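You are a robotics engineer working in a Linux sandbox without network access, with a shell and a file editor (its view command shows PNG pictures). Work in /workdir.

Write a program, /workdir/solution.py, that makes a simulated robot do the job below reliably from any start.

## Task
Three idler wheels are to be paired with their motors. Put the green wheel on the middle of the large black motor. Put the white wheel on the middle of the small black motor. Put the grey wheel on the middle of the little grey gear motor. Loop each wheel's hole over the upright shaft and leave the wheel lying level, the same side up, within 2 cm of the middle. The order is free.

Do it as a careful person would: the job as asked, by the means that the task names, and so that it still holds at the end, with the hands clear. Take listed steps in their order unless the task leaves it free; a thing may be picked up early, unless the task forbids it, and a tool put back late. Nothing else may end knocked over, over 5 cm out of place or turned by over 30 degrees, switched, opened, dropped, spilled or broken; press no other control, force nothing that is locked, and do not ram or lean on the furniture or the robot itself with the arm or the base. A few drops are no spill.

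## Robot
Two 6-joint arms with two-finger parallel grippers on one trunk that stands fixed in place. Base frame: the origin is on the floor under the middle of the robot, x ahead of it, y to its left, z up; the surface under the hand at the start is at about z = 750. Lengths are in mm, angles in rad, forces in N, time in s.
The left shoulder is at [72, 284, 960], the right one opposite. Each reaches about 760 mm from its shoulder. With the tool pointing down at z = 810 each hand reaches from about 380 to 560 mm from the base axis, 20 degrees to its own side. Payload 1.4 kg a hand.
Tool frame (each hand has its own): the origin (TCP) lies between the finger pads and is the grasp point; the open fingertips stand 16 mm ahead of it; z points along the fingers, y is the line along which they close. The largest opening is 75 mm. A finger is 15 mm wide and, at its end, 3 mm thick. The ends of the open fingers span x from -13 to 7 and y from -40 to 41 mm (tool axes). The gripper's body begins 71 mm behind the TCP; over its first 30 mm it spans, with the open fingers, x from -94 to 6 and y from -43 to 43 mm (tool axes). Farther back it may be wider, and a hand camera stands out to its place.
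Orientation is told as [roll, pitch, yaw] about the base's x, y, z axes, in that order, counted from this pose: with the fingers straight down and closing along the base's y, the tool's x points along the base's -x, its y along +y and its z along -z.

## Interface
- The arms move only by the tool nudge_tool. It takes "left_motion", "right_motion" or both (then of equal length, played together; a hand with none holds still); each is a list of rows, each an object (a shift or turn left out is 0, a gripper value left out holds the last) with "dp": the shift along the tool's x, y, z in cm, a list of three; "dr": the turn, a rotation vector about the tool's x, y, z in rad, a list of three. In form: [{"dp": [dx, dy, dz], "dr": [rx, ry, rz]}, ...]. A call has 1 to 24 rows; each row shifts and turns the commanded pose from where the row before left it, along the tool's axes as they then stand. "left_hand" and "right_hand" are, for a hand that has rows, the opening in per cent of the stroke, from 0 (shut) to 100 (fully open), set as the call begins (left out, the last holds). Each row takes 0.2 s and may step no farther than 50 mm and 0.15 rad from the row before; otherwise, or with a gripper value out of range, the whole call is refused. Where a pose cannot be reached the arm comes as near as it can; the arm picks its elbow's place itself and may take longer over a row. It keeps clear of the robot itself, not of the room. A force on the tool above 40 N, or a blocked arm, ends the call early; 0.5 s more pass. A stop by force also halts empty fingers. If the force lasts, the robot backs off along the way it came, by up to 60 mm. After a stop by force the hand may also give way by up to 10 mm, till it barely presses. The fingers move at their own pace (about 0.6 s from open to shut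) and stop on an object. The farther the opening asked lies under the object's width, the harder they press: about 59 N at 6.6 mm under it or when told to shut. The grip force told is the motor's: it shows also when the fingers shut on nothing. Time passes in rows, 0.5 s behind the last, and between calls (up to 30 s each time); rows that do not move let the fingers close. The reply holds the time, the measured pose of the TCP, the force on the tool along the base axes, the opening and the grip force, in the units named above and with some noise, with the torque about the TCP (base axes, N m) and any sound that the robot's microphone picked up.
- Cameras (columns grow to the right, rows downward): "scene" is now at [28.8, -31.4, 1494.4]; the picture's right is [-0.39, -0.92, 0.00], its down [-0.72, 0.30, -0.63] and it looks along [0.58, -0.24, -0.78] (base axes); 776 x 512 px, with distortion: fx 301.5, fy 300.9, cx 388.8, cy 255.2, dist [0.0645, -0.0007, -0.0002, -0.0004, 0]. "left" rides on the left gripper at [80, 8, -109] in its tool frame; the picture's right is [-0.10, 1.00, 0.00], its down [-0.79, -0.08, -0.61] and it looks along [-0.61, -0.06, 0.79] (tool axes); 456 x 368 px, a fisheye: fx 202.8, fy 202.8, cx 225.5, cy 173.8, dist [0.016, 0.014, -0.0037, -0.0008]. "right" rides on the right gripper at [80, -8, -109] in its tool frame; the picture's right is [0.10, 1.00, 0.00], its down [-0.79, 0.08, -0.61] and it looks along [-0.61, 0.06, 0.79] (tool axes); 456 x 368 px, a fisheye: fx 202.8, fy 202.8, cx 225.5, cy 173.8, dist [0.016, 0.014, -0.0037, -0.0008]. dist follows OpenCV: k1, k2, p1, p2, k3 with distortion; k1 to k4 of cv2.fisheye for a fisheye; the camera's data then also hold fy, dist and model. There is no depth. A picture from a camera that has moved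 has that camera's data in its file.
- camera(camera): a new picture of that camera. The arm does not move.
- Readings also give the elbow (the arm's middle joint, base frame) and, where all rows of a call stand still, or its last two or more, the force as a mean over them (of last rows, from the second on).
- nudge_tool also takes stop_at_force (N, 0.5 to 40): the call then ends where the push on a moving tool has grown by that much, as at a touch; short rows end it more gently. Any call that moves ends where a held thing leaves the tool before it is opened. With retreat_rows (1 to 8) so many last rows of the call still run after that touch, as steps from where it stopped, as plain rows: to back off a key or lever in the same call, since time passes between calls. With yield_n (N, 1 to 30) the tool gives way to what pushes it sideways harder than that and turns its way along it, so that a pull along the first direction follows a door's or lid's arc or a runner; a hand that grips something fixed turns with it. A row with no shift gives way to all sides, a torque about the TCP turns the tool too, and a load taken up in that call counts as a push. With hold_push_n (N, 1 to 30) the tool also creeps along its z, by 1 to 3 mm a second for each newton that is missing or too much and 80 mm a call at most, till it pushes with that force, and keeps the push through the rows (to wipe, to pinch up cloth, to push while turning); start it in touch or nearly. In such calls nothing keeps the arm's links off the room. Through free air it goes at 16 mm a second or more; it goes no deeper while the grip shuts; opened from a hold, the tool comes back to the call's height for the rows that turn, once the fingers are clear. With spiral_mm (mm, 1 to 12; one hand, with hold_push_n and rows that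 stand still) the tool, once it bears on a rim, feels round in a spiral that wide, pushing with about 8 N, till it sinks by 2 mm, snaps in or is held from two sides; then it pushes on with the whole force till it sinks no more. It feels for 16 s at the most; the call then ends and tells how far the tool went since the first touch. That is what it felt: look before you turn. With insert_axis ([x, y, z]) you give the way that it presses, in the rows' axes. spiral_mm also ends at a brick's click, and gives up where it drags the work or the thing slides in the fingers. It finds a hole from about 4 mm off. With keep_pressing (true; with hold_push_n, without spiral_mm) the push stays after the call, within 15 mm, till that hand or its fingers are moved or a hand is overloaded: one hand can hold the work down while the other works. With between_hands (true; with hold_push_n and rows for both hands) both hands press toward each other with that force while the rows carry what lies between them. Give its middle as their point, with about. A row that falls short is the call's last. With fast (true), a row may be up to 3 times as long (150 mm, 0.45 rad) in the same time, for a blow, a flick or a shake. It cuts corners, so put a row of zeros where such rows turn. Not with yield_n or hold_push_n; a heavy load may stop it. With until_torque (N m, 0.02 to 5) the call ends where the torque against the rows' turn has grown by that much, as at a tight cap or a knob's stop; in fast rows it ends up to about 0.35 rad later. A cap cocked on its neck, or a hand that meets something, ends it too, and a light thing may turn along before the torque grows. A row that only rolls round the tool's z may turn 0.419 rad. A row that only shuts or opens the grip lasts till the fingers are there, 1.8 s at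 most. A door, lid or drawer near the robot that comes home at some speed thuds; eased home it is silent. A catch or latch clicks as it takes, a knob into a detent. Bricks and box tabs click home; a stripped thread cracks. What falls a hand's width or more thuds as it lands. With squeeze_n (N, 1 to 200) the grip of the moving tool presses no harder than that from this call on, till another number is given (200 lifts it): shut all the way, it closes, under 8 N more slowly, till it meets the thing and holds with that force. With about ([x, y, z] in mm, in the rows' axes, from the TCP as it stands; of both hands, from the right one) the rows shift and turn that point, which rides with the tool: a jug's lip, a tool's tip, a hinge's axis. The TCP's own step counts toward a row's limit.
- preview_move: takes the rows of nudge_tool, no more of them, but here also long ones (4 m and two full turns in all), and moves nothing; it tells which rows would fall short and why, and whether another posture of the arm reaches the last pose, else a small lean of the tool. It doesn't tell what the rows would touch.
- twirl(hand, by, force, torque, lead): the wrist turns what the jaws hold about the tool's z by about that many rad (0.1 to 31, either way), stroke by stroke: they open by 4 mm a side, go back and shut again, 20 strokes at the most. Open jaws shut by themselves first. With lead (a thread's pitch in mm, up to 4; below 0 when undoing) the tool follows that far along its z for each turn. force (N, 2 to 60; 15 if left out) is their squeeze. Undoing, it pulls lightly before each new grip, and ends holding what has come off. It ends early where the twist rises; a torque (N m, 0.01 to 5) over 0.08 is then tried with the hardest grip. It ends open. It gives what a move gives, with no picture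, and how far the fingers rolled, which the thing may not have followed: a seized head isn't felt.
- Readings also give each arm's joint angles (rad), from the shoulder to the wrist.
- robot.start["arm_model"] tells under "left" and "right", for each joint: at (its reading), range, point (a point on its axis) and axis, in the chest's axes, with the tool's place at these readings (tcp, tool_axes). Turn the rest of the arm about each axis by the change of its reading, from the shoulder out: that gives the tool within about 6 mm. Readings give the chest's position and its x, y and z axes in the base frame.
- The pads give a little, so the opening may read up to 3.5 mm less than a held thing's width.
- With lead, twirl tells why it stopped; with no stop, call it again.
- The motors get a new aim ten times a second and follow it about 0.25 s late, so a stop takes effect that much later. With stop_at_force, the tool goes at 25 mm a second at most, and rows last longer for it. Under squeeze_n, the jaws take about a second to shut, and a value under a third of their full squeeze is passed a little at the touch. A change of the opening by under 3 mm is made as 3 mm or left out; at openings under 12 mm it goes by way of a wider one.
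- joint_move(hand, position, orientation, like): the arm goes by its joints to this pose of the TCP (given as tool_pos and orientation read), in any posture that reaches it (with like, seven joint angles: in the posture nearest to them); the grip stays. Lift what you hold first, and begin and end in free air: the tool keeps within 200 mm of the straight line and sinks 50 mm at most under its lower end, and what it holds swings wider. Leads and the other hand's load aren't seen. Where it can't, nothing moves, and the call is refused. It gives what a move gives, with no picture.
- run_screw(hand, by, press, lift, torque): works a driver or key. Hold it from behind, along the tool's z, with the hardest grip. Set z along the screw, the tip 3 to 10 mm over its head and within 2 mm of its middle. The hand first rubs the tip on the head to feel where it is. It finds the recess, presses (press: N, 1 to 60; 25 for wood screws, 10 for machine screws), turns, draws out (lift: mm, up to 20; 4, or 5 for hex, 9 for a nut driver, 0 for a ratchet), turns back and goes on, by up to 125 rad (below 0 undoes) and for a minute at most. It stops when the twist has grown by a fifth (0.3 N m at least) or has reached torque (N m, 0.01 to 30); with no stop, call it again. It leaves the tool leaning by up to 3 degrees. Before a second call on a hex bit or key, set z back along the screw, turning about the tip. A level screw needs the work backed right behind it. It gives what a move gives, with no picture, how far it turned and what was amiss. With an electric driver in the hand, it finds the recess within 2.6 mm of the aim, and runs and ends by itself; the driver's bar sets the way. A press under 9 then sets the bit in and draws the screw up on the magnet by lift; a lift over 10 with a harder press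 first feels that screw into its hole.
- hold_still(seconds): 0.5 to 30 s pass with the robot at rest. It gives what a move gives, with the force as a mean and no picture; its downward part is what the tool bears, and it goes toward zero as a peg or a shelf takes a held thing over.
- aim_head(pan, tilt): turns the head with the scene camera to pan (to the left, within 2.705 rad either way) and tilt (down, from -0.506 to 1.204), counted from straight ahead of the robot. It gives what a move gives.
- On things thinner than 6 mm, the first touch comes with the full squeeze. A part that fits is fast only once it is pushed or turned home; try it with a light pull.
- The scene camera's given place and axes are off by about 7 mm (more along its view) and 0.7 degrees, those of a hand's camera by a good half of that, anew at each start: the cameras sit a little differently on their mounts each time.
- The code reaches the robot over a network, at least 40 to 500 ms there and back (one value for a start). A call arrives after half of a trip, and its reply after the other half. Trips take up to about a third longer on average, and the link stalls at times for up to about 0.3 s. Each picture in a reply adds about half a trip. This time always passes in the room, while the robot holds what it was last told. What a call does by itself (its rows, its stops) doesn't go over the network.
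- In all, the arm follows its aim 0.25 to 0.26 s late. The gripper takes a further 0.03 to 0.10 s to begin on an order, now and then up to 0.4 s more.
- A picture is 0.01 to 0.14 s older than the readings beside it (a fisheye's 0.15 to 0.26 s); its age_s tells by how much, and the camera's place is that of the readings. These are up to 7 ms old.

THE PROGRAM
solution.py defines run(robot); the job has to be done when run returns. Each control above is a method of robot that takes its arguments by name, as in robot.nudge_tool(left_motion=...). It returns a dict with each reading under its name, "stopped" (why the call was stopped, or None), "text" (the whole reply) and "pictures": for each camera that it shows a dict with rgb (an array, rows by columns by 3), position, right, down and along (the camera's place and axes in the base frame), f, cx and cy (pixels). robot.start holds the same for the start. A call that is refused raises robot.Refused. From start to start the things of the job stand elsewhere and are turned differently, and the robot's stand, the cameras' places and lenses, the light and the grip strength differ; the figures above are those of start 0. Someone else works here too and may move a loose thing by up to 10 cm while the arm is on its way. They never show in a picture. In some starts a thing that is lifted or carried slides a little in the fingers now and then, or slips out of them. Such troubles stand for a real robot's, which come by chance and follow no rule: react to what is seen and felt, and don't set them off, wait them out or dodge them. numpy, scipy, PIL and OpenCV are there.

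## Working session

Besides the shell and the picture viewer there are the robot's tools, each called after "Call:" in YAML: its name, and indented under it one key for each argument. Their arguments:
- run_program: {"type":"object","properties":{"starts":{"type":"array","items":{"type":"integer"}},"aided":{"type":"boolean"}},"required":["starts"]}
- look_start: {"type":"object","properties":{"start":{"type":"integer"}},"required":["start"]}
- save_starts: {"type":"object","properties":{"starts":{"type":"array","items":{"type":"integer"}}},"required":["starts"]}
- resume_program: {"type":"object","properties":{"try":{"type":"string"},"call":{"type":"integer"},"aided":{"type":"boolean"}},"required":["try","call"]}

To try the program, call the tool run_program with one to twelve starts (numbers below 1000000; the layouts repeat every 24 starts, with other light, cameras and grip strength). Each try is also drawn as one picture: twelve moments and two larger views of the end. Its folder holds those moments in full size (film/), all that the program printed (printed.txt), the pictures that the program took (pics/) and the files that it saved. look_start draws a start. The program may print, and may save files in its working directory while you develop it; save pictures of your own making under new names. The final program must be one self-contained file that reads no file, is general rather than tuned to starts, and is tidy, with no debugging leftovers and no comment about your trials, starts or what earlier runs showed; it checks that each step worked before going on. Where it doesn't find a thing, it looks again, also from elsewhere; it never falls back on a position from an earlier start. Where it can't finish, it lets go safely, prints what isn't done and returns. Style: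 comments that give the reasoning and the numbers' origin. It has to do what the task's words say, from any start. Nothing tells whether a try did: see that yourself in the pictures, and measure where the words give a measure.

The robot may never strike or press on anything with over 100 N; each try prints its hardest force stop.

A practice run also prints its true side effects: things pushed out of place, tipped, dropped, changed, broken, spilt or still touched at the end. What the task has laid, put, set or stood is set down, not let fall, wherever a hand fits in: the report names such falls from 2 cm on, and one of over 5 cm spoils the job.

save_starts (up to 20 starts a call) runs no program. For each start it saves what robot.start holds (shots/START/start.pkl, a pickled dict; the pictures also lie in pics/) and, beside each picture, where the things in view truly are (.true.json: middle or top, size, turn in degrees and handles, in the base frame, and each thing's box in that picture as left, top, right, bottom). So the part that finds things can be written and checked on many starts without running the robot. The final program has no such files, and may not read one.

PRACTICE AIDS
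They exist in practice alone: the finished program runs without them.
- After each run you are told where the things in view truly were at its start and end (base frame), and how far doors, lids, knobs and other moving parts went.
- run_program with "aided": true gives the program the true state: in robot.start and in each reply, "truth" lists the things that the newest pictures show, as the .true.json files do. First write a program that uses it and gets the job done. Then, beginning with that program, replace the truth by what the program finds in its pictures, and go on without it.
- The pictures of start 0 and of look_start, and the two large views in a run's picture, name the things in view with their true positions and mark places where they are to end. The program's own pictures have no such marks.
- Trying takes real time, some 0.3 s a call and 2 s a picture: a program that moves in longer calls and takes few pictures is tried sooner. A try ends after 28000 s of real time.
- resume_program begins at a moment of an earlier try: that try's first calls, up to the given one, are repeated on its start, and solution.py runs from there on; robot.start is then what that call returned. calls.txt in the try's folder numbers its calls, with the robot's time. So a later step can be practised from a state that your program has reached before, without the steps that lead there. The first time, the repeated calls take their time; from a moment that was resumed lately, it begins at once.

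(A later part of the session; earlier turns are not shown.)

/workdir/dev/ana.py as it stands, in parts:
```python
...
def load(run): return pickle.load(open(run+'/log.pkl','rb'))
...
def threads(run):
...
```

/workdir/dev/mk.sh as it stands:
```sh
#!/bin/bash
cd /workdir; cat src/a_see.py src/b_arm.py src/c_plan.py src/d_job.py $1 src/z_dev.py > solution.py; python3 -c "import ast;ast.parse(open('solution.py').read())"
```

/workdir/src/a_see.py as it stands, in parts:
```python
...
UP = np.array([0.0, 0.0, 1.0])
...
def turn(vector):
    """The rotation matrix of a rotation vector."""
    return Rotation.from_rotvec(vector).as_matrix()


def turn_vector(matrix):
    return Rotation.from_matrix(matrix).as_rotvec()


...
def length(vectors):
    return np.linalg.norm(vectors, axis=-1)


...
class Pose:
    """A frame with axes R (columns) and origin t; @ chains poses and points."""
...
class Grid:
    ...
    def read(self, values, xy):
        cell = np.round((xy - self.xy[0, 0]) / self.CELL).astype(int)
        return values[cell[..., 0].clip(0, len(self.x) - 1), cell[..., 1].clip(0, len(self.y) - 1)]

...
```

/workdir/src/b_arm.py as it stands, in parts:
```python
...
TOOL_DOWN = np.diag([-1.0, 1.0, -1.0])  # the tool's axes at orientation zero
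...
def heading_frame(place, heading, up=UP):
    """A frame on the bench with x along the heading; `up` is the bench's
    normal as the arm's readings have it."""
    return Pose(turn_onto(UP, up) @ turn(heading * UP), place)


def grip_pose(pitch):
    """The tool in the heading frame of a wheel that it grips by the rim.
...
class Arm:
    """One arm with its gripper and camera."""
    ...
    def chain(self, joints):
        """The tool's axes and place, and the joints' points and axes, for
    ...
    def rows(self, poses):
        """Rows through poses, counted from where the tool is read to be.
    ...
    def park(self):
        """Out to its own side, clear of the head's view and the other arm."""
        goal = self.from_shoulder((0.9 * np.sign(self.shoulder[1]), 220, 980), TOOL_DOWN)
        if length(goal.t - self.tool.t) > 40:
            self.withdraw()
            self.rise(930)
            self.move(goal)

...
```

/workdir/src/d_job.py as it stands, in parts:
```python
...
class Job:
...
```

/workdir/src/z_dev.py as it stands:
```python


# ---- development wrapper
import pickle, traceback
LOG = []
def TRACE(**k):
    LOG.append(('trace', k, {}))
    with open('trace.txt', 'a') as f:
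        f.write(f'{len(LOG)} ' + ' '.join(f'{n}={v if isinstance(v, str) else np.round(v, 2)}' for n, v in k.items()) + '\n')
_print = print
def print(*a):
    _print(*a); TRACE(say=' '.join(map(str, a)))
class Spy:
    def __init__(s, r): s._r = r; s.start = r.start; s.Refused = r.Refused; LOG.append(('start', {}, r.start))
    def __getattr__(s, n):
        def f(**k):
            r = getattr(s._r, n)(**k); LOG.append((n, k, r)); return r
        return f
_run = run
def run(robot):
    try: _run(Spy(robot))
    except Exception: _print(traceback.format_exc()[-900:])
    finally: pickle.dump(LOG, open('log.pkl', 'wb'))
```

```bash
cd /workdir; python3 - <<'E'
import sys; sys.path.insert(0,'dev')
from ana import *
seen={}
for run in ['runs/012_start0','runs/012_start7','runs/012_start14']:
    for n,k,r in load(run):
        for t in r.get('truth',[]):
            if any(x in t['name'] for x in('boom','camera','lens')) and t['name'] not in seen: seen[t['name']]=t
for t in seen.values(): print({k:v for k,v in t.items() if k in('name','centre','size','corners')})
log=load('runs/012_start14')
a=log[213][2]['pictures']['scene']['rgb'][110:370,400:700]
ims=[cv2.resize(a,(552,478),interpolation=cv2.INTER_CUBIC)]
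for run,i in(('runs/012_start3',None),):
    p=[r for n,k,r in load(run) if n=='camera'][0]['pictures']['scene']['rgb'][90:290,190:420]; ims.append(cv2.resize(p,(552,478),interpolation=cv2.INTER_CUBIC))
p=log[0][2]['pictures']['scene']['rgb'][110:310,330:560]
p=pickle.load(open('shots/0/start.pkl','rb'))['pictures']['left']['rgb']; ims.append(cv2.resize(p,(592,478)))
cv2.imwrite('dev/m0.png',np.clip(np.hstack(ims)*1.3,0,255).astype(np.uint8)[:,:,::-1])
E
```

```text
{'name': 'boom signal wire', 'centre': [535.0, -383.0, 980.0], 'corners': [[514.0, -406.0, 995.0], [526.0, -442.0, 979.0], [584.0, -344.0, 964.0], [584.0, -344.0, 964.0]]}
{'name': 'boom servo wire', 'centre': [547.0, -388.0, 966.0], 'corners': [[527.0, -444.0, 976.0], [527.0, -444.0, 976.0], [586.0, -345.0, 962.0], [586.0, -345.0, 962.0]]}
{'name': 'boom turntable', 'centre': [557.0, -399.0, 852.0]}
{'name': 'boom upper link', 'centre': [512.0, -489.0, 987.0]}
{'name': 'boom forearm', 'centre': [517.0, -458.0, 1056.0]}
{'name': 'boom video cable', 'centre': [581.0, -394.0, 980.0], 'corners': [[532.0, -446.0, 971.0], [532.0, -446.0, 971.0], [594.0, -340.0, 1036.0], [594.0, -340.0, 1036.0]]}
{'name': 'camera head lead', 'centre': [626.0, -362.0, 1010.0], 'corners': [[602.0, -374.0, 1055.0], [614.0, -380.0, 1036.0], [649.0, -327.0, 992.0], [648.0, -325.0, 997.0]]}
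{'name': 'lens focus ring', 'centre': [672.0, -277.0, 1041.0]}
{'name': 'camera head', 'centre': [643.0, -314.0, 1034.0]}
```

View /workdir/dev/m0.png

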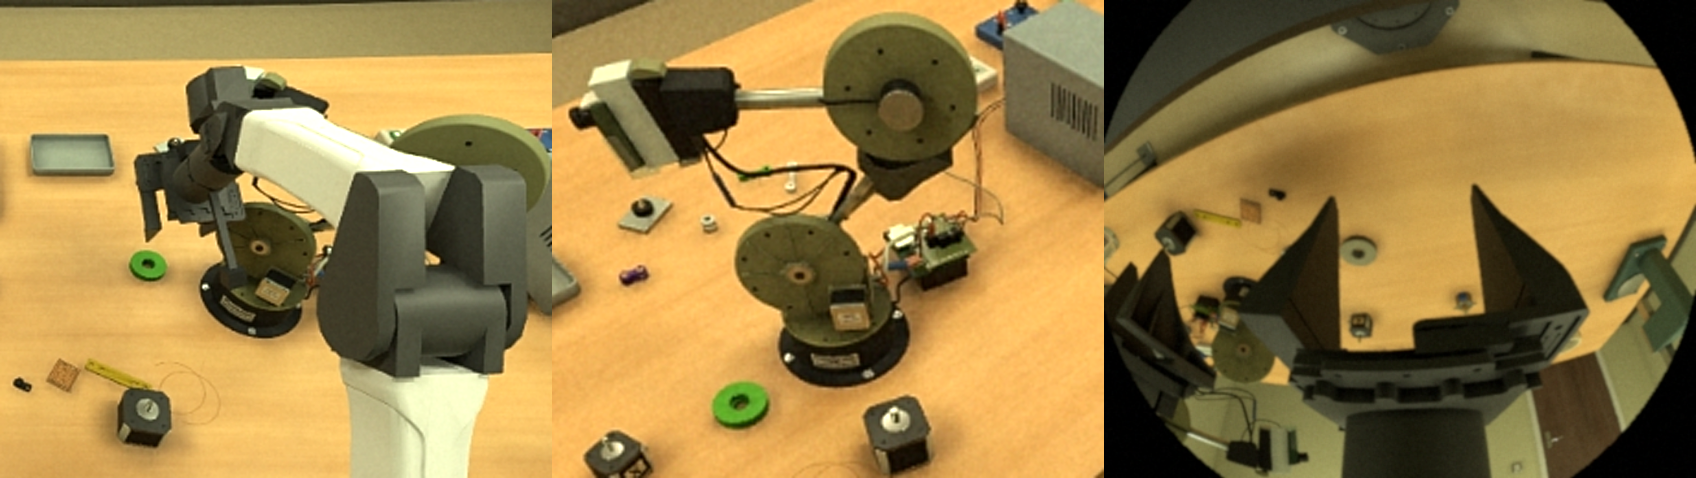

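```bash
cd /workdir; cat > dev/exp8.py <<'E'

def run(robot):
    j=Job(robot)
    for a in j.arms: a.park()
    a=j.arms[0]; out=[]
    for bearing in (0.4,0,-0.5,-1.0):
      for st in (0,-0.8,0.8):
        for z in (0,110):
          row=[]
          for pitch in (0,0.3,0.55,0.8):
            lo,hi=120,440
            for it in range(5):
                r=(lo+hi)/2; g=heading_frame([*(a.shoulder+r*np.array([np.cos(bearing),np.sin(bearing)])),750+z],bearing+st)@grip_pose(pitch)
                far=heading_frame([*(a.shoulder+400*np.array([np.cos(bearing),np.sin(bearing)])),750+z],bearing+st)@grip_pose(pitch)
                t=robot.preview_move(left_motion=a.rows([far,g]))['text']
                bad='short' in t and '2' in t.split('(')[0]
                if bad: lo=r; why=t
                else: hi=r
            out.append((bearing,st,z,pitch,hi,why if lo>120 else ''))
    pickle.dump(out,open('near.pkl','wb'))
E
dev/mk.sh dev/exp8.py
```

```text
(no output)
```

Call:
run_program:
  starts: [3]
  aided: true

```text
start 3: the program ran to its end; ended at 110 s after 485 calls; force stops 0; side effects: none; picture: runs/013_start3/film.png
truly, at the start (base frame, mm): green idler wheel middle [617.0, 306.0, 756.0], turned 21.0 degrees; large stepper motor middle [567.0, 135.0, 775.0], turned 23.0 degrees; white idler wheel middle [402.0, 416.0, 756.0], turned 23.0 degrees; small stepper motor marked x middle [539.0, 400.0, 770.0], turned -30.0 degrees; grey idler wheel middle [242.0, 369.0, 756.0], turned 5.0 degrees; small gear motor middle [489.0, 535.0, 763.0], turned -81.0 degrees; tight bore of the grey idler wheel middle [242.0, 369.0, 758.0], slid to 0.0 (shut 0.0, open 5.0); gear motor shaft middle [490.0, 535.0, 783.0], turned to 0.0 degrees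 (shut 0.0, open 360.0); black cable clip middle [386.0, 228.0, 755.0], turned 108.0 degrees; brown prototype board middle [438.0, 198.0, 752.0], turned 104.0 degrees; yellow motor strap middle [491.0, 143.0, 752.0], turned 108.0 degrees; lens focus ring middle [706.0, 385.0, 1041.0], turned to 0.0 degrees (shut 0.0, open 120.0); camera head middle [712.0, 339.0, 1034.0], turned to 0.0 degrees (shut 0.0, open 40.0); boom signal wire middle [684.0, 213.0, 980.0]; boom servo wire middle [697.0, 218.0, 966.0]; camera head lead middle [735.0, 293.0, 1010.0]
truly, at the end (base frame, mm): green idler wheel middle [617.0, 306.0, 756.0], turned 21.0 degrees; large stepper motor middle [567.0, 135.0, 775.0], turned 23.0 degrees; white idler wheel middle [402.0, 416.0, 756.0], turned 23.0 degrees; small stepper motor marked x middle [539.0, 400.0, 770.0], turned -30.0 degrees; grey idler wheel middle [242.0, 369.0, 756.0], turned 5.0 degrees; small gear motor middle [489.0, 535.0, 763.0], turned -81.0 degrees; tight bore of the grey idler wheel middle [242.0, 369.0, 758.0], slid to 0.0 (shut 0.0, open 5.0); gear motor shaft middle [490.0, 535.0, 783.0], turned to 0.0 degrees (shut 0.0, open 360.0); black cable clip middle [386.0, 228.0, 755.0], turned 108.0 degrees; press lever middle [132.0, 881.0, 1031.0], turned to -0.0 degrees (shut 0.0, open 125.0); brown prototype board middle [438.0, 198.0, 752.0], turned 104.0 degrees; press ram middle [212.0, 905.0, 903.0], slid to 0.0 (shut 0.0, open 34.0); mug middle [396.0, 834.0, 797.0], turned 105.0 degrees
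truly, parts that move: tight bore of the grey idler wheel slides from 0 (shut) to 5 (open) mm: 0 at the start, 0 to 0 on the way, 0 at the end; gear motor shaft turns from 0 (shut) to 360 (open) degrees: 0 at the start, 0 to 0 on the way, 0 at the end; lens focus ring turns from 0 (shut) to 120 (open) degrees: 0 at the start, 0 to 0 on the way, 0 at the end; camera head turns from 0 (shut) to 40 (open) degrees: 0 at the start, 0 to 0 on the way, 0 at the end; press lever turns from 0 (shut) to 125 (open) degrees: -0 at the start, -0 to -0 on the way, -0 at the end; press ram slides from 0 (shut) to 34 (open) mm: 0 at the start, 0 to 0 on the way, 0 at the end
```

```bash
cd /workdir; python3 - <<'E'
import sys; sys.path.insert(0,'dev')
from ana import *
exec(open('src/c_plan.py').read())
o=pickle.load(open('runs/013_start3/near.pkl','rb'))
class R: pass
rb=R(); rb.start=pickle.load(open('shots/3/start.pkl','rb')); a=Arm(rb,'left')
for i in range(0,len(o),4):
    s=''
    for b,st,z,p,r,why in o[i:i+4]:
        g=heading_frame([*(a.shoulder+r*np.array([np.cos(b),np.sin(b)])),750+z],b+st)@grip_pose(p); c=g@[80,8,-109]; w=g@[-44,0,-170]
        s+=f" | {r:.0f}{'B' if 'body' in why else 'j'} cam x{c[0]:4.0f} r{length(c[:2]-a.shoulder):4.0f} z{c[2]:4.0f}"
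    print(f'{b:4} {st:4} {z:3}',s)
E
```

```text
 0.4    0   0  | 150B cam x 121 r  70 z 876 | 260B cam x 194 r 149 z 849 | 280B cam x 195 r 150 z 820 | 290B cam x 195 r 150 z 786
 0.4    0 110  | 170B cam x 140 r  90 z 986 | 210B cam x 148 r  99 z 959 | 220B cam x 140 r  90 z 930 | 220B cam x 130 r  80 z 896
 0.4 -0.8   0  | 150B cam x 127 r 118 z 876 | 240B cam x 182 r 189 z 849 | 230B cam x 156 r 176 z 820 | 230B cam x 146 r 174 z 786
 0.4 -0.8 110  | 130j cam x 109 r 102 z 986 | 130j cam x  81 r 103 z 959 | 140B cam x  73 r 113 z 930 | 140B cam x  63 r 117 z 896
 0.4  0.8   0  | 180B cam x 189 r 129 z 876 | 190B cam x 187 r 130 z 849 | 200B cam x 190 r 136 z 820 | 200B cam x 186 r 135 z 786
 0.4  0.8 110  | 130j cam x 143 r  86 z 986 | 130j cam x 132 r  88 z 959 | 140B cam x 135 r  98 z 930 | 140B cam x 131 r 102 z 896
   0    0   0  | 150B cam x 130 r  70 z 876 | 240B cam x 189 r 129 z 849 | 260B cam x 190 r 130 z 820 | 270B cam x 190 r 130 z 786
   0    0 110  | 170B cam x 150 r  90 z 986 | 210B cam x 159 r  99 z 959 | 220B cam x 150 r  90 z 930 | 210B cam x 130 r  70 z 896
   0 -0.8   0  | 160B cam x 170 r 127 z 876 | 200B cam x 188 r 154 z 849 | 220B cam x 196 r 167 z 820 | 230B cam x 198 r 174 z 786
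   0 -0.8 110  | 130j cam x 140 r 102 z 986 | 130j cam x 118 r 103 z 959 | 130j cam x 106 r 109 z 930 | 140B cam x 108 r 117 z 896
   0  0.8   0  | 160B cam x 158 r 111 z 876 | 210B cam x 187 r 147 z 849 | 230B cam x 194 r 160 z 820 | 230B cam x 187 r 158 z 786
   0  0.8 110  | 130j cam x 128 r  86 z 986 | 130j cam x 107 r  88 z 959 | 140B cam x 104 r  98 z 930 | 140B cam x  97 r 102 z 896
-0.5    0   0  | 160B cam x 134 r  80 z 876 | 260B cam x 195 r 149 z 849 | 270B cam x 187 r 140 z 820 | 290B cam x 195 r 150 z 786
-0.5    0 110  | 170B cam x 143 r  90 z 986 | 210B cam x 151 r  99 z 959 | 220B cam x 143 r  90 z 930 | 220B cam x 134 r  80 z 896
-0.5 -0.8   0  | 190B cam x 213 r 153 z 876 | 200B cam x 214 r 154 z 849 | 200B cam x 209 r 152 z 820 | 200B cam x 206 r 151 z 786
-0.5 -0.8 110  | 130j cam x 161 r 102 z 986 | 130j cam x 152 r 103 z 959 | 130j cam x 147 r 109 z 930 | 130j cam x 145 r 113 z 896
-0.5  0.8   0  | 150B cam x 113 r 102 z 876 | 270B cam x 188 r 201 z 849 | 290B cam x 188 r 213 z 820 | 300B cam x 187 r 218 z 786
-0.5  0.8 110  | 130j cam x  95 r  86 z 986 | 130j cam x  66 r  88 z 959 | 140B cam x  57 r  98 z 930 | 140B cam x  47 r 102 z 896
-1.0    0   0  | 300B cam x 186 r 220 z 876 | 330B cam x 185 r 219 z 849 | 440B cam x 235 r 310 z 820 | 440B cam x 229 r 300 z 786
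-1.0    0 110  | 160B cam x 110 r  80 z 986 | 200B cam x 115 r  89 z 959 | 220B cam x 116 r  90 z 930 | 230B cam x 115 r  90 z 896
-1.0 -0.8   0  | 340B cam x 270 r 296 z 876 | 330B cam x 272 r 272 z 849 | 440B cam x 335 r 369 z 820 | 440B cam x 338 r 364 z 786
-1.0 -0.8 110  | 130j cam x 157 r 102 z 986 | 130j cam x 164 r 103 z 959 | 130j cam x 168 r 109 z 930 | 130j cam x 170 r 113 z 896
-1.0  0.8   0  | 230B cam x 107 r 176 z 876 | 440B cam x 190 r 364 z 849 | 440B cam x 172 r 355 z 820 | 440B cam x 162 r 350 z 786
-1.0  0.8 110  | 130j cam x  53 r  86 z 986 | 130j cam x  23 r  88 z 959 | 140B cam x  10 r  98 z 930 | 140B cam x  -0 r 102 z 896
```

```bash
cd /workdir; python3 - <<'E'
import sys; sys.path.insert(0,'dev')
from ana import *
log=load('runs/012_start7'); last=None
for i in range(74,91):
    n,k,r=log[i]
    if n=='nudge_tool':
        R=Rotation.from_euler('xyz',r['left_orientation']).as_matrix()@TOOL_DOWN; d=sum(np.array(x.get('dp',[0,0,0])) for x in k['left_motion'])*10@R.T
        p=np.array(r['left_tool_pos']); hd=turn(-0.616*UP)
        if last is not None: print(i,'cmd',(d@hd).round(1),'did',((p-last)@hd).round(1),'z',p[2],np.round(r['left_joint angles'],3)[[0,1,3,4,5,6]])
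        last=p
for run in('runs/012_start14','runs/012_start7'):
    print(run)
    for i,w,side,k,true,pic in threads(run):
        if w[:4]=='grey': print(f"{k['tries']} o{k['over']:.1f} ({k['aside'][0]:.1f},{k['aside'][1]:.1f}) t({true[0]:.1f},{true[1]:.1f}) p{k['pressed']:.0f}",end=' | ')
    print()
E
```

```text
77 cmd [ 53.   10.7 -65.9] did [ 55.9   9.6 -62.1] z 810.7 [ 0.59  0.33  2.25 -0.03  1.56 -0.01]
79 cmd [ -0.3   0.3 -30. ] did [  7.8   0.2 -25.3] z 785.4 [ 0.59  0.43  2.25 -0.14  1.55 -0.02]
81 cmd [ -8.2  -0.1 -18.4] did [ -9.8  -0.3 -17.2] z 768.2 [ 0.59  0.46  2.29 -0.2   1.55 -0.02]
83 cmd [ 1.1  0.  -7.5] did [-3.   0.1 -7.5] z 760.7 [ 0.59  0.48  2.29 -0.2   1.55 -0.03]
85 cmd [ 4.1 -0.   0.2] did [ 0.3 -0.2  0.1] z 760.8 [ 0.59  0.49  2.28 -0.19  1.55 -0.02]
87 cmd [ 4.  -0.2  0.2] did [ 0.4 -0.4  0. ] z 760.8 [ 0.59  0.49  2.28 -0.19  1.55 -0.02]
89 cmd [ 3.8 -0.1  0.2] did [ 0.2  0.  -0.1] z 760.7 [ 0.59  0.49  2.28 -0.19  1.56 -0.02]
runs/012_start14
0 o30.9 (-0.6,0.5) t(-2.2,-0.2) p0 | 0 o25.3 (-2.6,-0.4) t(-4.5,-0.4) p0 | 0 o17.0 (-2.2,-0.6) t(-2.2,-0.2) p0 | 0 o14.3 (0.8,-0.5) t(0.5,-0.9) p0 | 0 o14.2 (1.0,-0.5) t(0.5,-0.9) p0 | 0 o13.6 (1.1,-0.5) t(1.4,-0.3) p0 | 0 o11.6 (0.6,-0.5) t(0.5,-0.9) p0 | 0 o10.6 (0.5,-0.5) t(0.0,0.0) p0 | 0 o6.7 (-0.2,-0.6) t(0.0,0.0) p0 | 0 o0.8 (-3.7,-0.7) t(-4.0,0.1) p4 | 0 o0.6 (-7.1,-0.8) t(-6.7,-0.6) p8 | 1 o26.4 (3.3,-0.1) t(3.6,-0.1) p0 | 1 o27.7 (2.3,0.3) t(1.7,1.0) p0 | 1 o26.9 (-2.0,0.6) t(-1.9,1.2) p0 | 1 o23.8 (-3.6,0.5) t(-4.1,1.0) p0 | 1 o19.7 (-1.2,0.8) t(-0.5,0.9) p0 | 1 o18.3 (0.3,0.8) t(0.9,0.5) p0 | 1 o18.5 (0.2,0.8) t(0.9,0.5) p0 | 1 o18.2 (-0.0,0.7) t(0.9,0.5) p0 | 1 o18.4 (-0.6,0.6) t(-0.5,0.9) p0 | 1 o18.6 (-1.0,-0.4) t(0.0,0.0) p0 | 1 o13.1 (-1.4,-0.7) t(-0.9,-0.5) p0 | 1 o10.3 (0.9,-0.7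) t(1.4,-0.3) p0 | 1 o10.4 (1.1,-0.8) t(1.4,-0.3) p0 | 1 o5.9 (-0.5,-0.8) t(0.5,-0.9) p0 | 1 o5.1 (-0.8,-0.9) t(0.5,-0.9) p0 | 1 o3.8 (0.5,-0.9) t(0.1,-0.9) p0 | 1 o2.3 (0.8,-0.9) t(0.1,-0.9) p0 | 1 o-0.9 (1.6,-0.8) t(0.9,-0.4) p0 | 1 o-3.5 (1.1,-0.8) t(0.1,-0.9) p0 | 1 o-11.7 (0.1,-0.6) t(-0.9,-0.5) p2 | 1 o-14.1 (-0.7,-0.3) t(-1.4,0.3) p4 | 
runs/012_start7
0 o30.5 (-0.7,2.1) t(-0.4,2.2) p0 | 0 o26.4 (-2.9,1.7) t(-2.6,1.8) p0 | 0 o17.6 (-0.3,2.2) t(-0.1,3.2) p0 | 0 o17.0 (-0.4,2.1) t(-0.1,3.2) p0 | 0 o16.3 (-0.5,1.0) t(0.6,1.9) p0 | 0 o16.1 (-0.4,0.8) t(0.3,1.0) p0 | 0 o15.4 (0.9,-1.7) t(1.0,-0.3) p0 | 0 o15.4 (1.1,-1.8) t(1.0,-0.3) p0 | 0 o12.9 (0.6,-1.7) t(1.0,-0.3) p0 | 0 o11.8 (1.2,-1.5) t(1.9,-0.6) p0 | 0 o9.2 (0.5,-0.3) t(1.2,0.7) p0 | 0 o5.7 (-0.1,-0.3) t(1.2,0.7) p0 | 0 o0.9 (-2.6,0.4) t(-1.9,0.6) p4 | 0 o0.1 (-3.3,0.3) t(-2.9,0.9) p8 | 1 o29.0 (1.2,0.2) t(0.3,1.0) p0 | 1 o29.0 (-0.5,0.1) t(-1.0,0.3) p0 | 1 o29.6 (-5.1,-0.7) t(-4.4,-0.7) p0 | 1 o22.2 (-2.5,-0.0) t(-1.9,0.6) p0 | 1 o16.6 (-0.5,0.3) t(0.3,1.0) p0 | 1 o10.5 (-1.7,0.1) t(-0.7,1.3) p0 | 1 o3.4 (0.4,0.6) t(1.5,1.6) p0 | 1 o-1.0 (0.8,0.5) t(0.3,1.0) p3 | 1 o-4.1 (1.8,0.4) t(0.3,1.0) p0 | 1 o-14.9 (0.4,0.1) t(0.0,0.0) p0 | 
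```

```bash
cd /workdir; cat > dev/fr2.py <<'E'
import sys; sys.path.insert(0,'dev')
from ana import *
class R: pass
def steps(run):
    log=load(run); rb=R(); rb.start=log[0][2]; A={h:Arm(rb,h) for h in('left','right')}; prev={}; out=[]
    for i,(n,k,r) in enumerate(log):
        if n!='nudge_tool': continue
        h='left' if 'left_motion' in k else 'right'; a=A[h]; a.readings=r; T=a.tool
        q=np.array(r[h+'_joint angles'])[[0,1,3,4,5,6]]; Rr,t,pts,ax=a.chain(q[None]); J=np.r_[np.cross(ax[0],t[0]-pts[0]).T,ax[0].T]
        tau=J.T@np.r_[np.array(r[h+'_ft_force'])/1000,r[h+'_ft_torque']]
        if h in prev:
            T0,q0,tau0,J0=prev[h]; D=Pose(np.eye(3),[0,0,0])
            for x in k[h+'_motion']: D=D@Pose(turn(x.get('dr',[0,0,0])),np.array(x.get('dp',[0,0,0]))*10)
            Jm=(J+J0)/2
            dc=np.linalg.solve(Jm,np.r_[T0.R@D.t,T0.R@turn_vector(D.R)]); dq=np.linalg.solve(Jm,np.r_[T.t-T0.t,turn_vector(T.R@T0.R.T)])
            nx=[kk for nn,kk,_ in log[i+1:i+3] if nn=='trace' and 'over' in kk]
            if length(D.t)<16 and length(D.t)>0.01: out.append(dict(i=i,h=h,dc=dc,dq=dq,dqr=q-q0,tau=tau,tau0=tau0,J=Jm,over=nx[0]['over'] if nx else None,q=q,r=length(T.t[:2]-a.shoulder)))
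        prev[h]=(T,q,tau,J)
    return out
if __name__=='__main__':
  np.set_printoptions(precision=1,suppress=True,linewidth=220)
  for s in steps('runs/012_start14'):
    if s['over'] and s['over']>2 and s['i']<125: print(s['i'],'dc',s['dc'][:5]*1e3,'dq',s['dq'][:5]*1e3,'tau',(s['tau'][:5]*100).round())
E
python3 dev/fr2.py
```

```text
36 dc [ -0.5  10.6  13.8 -24.3  -0.3] dq [ -1.2  14.7   3.7 -23.4  -1.7] tau [ 19. -97. -70. -21.  -2.]
39 dc [  0.7   6.3  21.  -27.3   0.4] dq [ -0.3   8.   22.2 -29.2  -0.2] tau [ 13. -57. -21.   4.  -2.]
42 dc [ 1.8 -4.1  9.2 -5.2  1. ] dq [ 1.5 -0.1 10.5 -5.4  0.9] tau [  7. -15.  -0.   6.   2.]
45 dc [ 1.8  2.8 -2.4 -0.4  1. ] dq [ 1.1 -0.3  1.5 -1.1 -0.5] tau [-45. -36. -13.   4.  19.]
48 dc [ 1.8  3.1 -3.  -0.2  1. ] dq [ 0.7  2.3 -0.8 -1.6  0.4] tau [ 12.  -5. 107.  80.  -4.]
51 dc [ 1.8  3.4 -3.4 -0.   1. ] dq [ 1.6  6.  -4.4  2.3  1.9] tau [-18.  44. 152.  99.   5.]
54 dc [ 1.7  2.3 -1.6 -0.8  1. ] dq [-0.5  2.4 -1.  -1.5 -1.3] tau [-24.  79. 224. 141.  10.]
57 dc [  0.8  11.9   5.4 -17.4   0.5] dq [ 0.5 11.9 -1.  -8.9 -0.7] tau [-22. -17.  58.  50.   6.]
70 dc [  0.3  19.8  -1.4 -18.4   0.1] dq [ 1.2  1.2 -3.1 -4.2  1.7] tau [ -1.  34. 108.  73.   1.]
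73 dc [ -0.4  17.2   2.9 -20.1  -0.2] dq [ -1.3   6.5   0.1 -19.6  -0.8] tau [-3.  9. 87. 67.  2.]
76 dc [ -0.9   7.5  18.9 -26.3  -0.5] dq [  1.    7.9   9.2 -27.1   0.9] tau [-10. -16.  -5.   4.   4.]
79 dc [-1.9 -7.4 14.6 -7.1 -1.1] dq [-1.1 -0.3 13.8 -6.5 -1. ] tau [ 14. -44. -68. -35.  -2.]
82 dc [-2.2 -1.7  5.2 -3.4 -1.2] dq [-1.4 -1.   6.3 -2.4  0.4] tau [ -9. -33. -70. -41.   4.]
85 dc [-2.3  1.6 -0.4 -1.1 -1.3] dq [-0.9  0.3 -0.  -1.2 -0.5] tau [-13. -83. -73. -29.   2.]
88 dc [-2.1  1.4 -0.  -1.3 -1.2] dq [-0.9  0.6 -0.  -0.6  0.6] tau [ 12. -17. -47. -26.  -3.]
91 dc [-2.   0.9  0.7 -1.6 -1.1] dq [-0.5  0.3 -0.1 -2.2 -0.9] tau [ 71. -39. -39. -14. -23.]
94 dc [-1.9 -0.3  2.8 -2.5 -1.1] dq [-1.8  0.5 -0.8 -1.6  1.5] tau [-10. -33. -29. -10.   8.]
97 dc [  0.8  11.2  13.1 -24.3   0.5] dq [ -0.7   8.2  12.9 -26.   -0.4] tau [ 22. -93. -62. -16. -10.]
100 dc [ 2.  -2.2  6.1 -3.9  1.1] dq [ 0.6  0.1 10.2 -5.3  0.4] tau [  46.  -88. -103.  -50.  -15.]
103 dc [ 2.1  3.  -2.9 -0.2  1.2] dq [ 0.7  0.1  0.8 -0.8 -0.7] tau [-14. -52. -16.   8.   2.]
106 dc [  1.4  13.2   2.5 -15.8   0.8] dq [  1.8  11.7  -1.2 -12.6   1. ] tau [  7. -89. -70. -23.  -3.]
109 dc [ 1.3  1.9  3.7 -5.7  0.7] dq [ 0.3  2.1  2.9 -7.1  0.1] tau [ 22. -26. -21.  -5.  -5.]
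112 dc [ 1.4  1.3  4.9 -6.1  0.8] dq [ 0.1  1.4  5.6 -7.  -1.1] tau [  5. -43.  -7.  10.  -0.]
115 dc [ 1.5  4.2 -0.1 -4.1  0.9] dq [ 1.3  3.9  0.4 -4.3  0.7] tau [ 38. -86. -70. -27. -16.]
```

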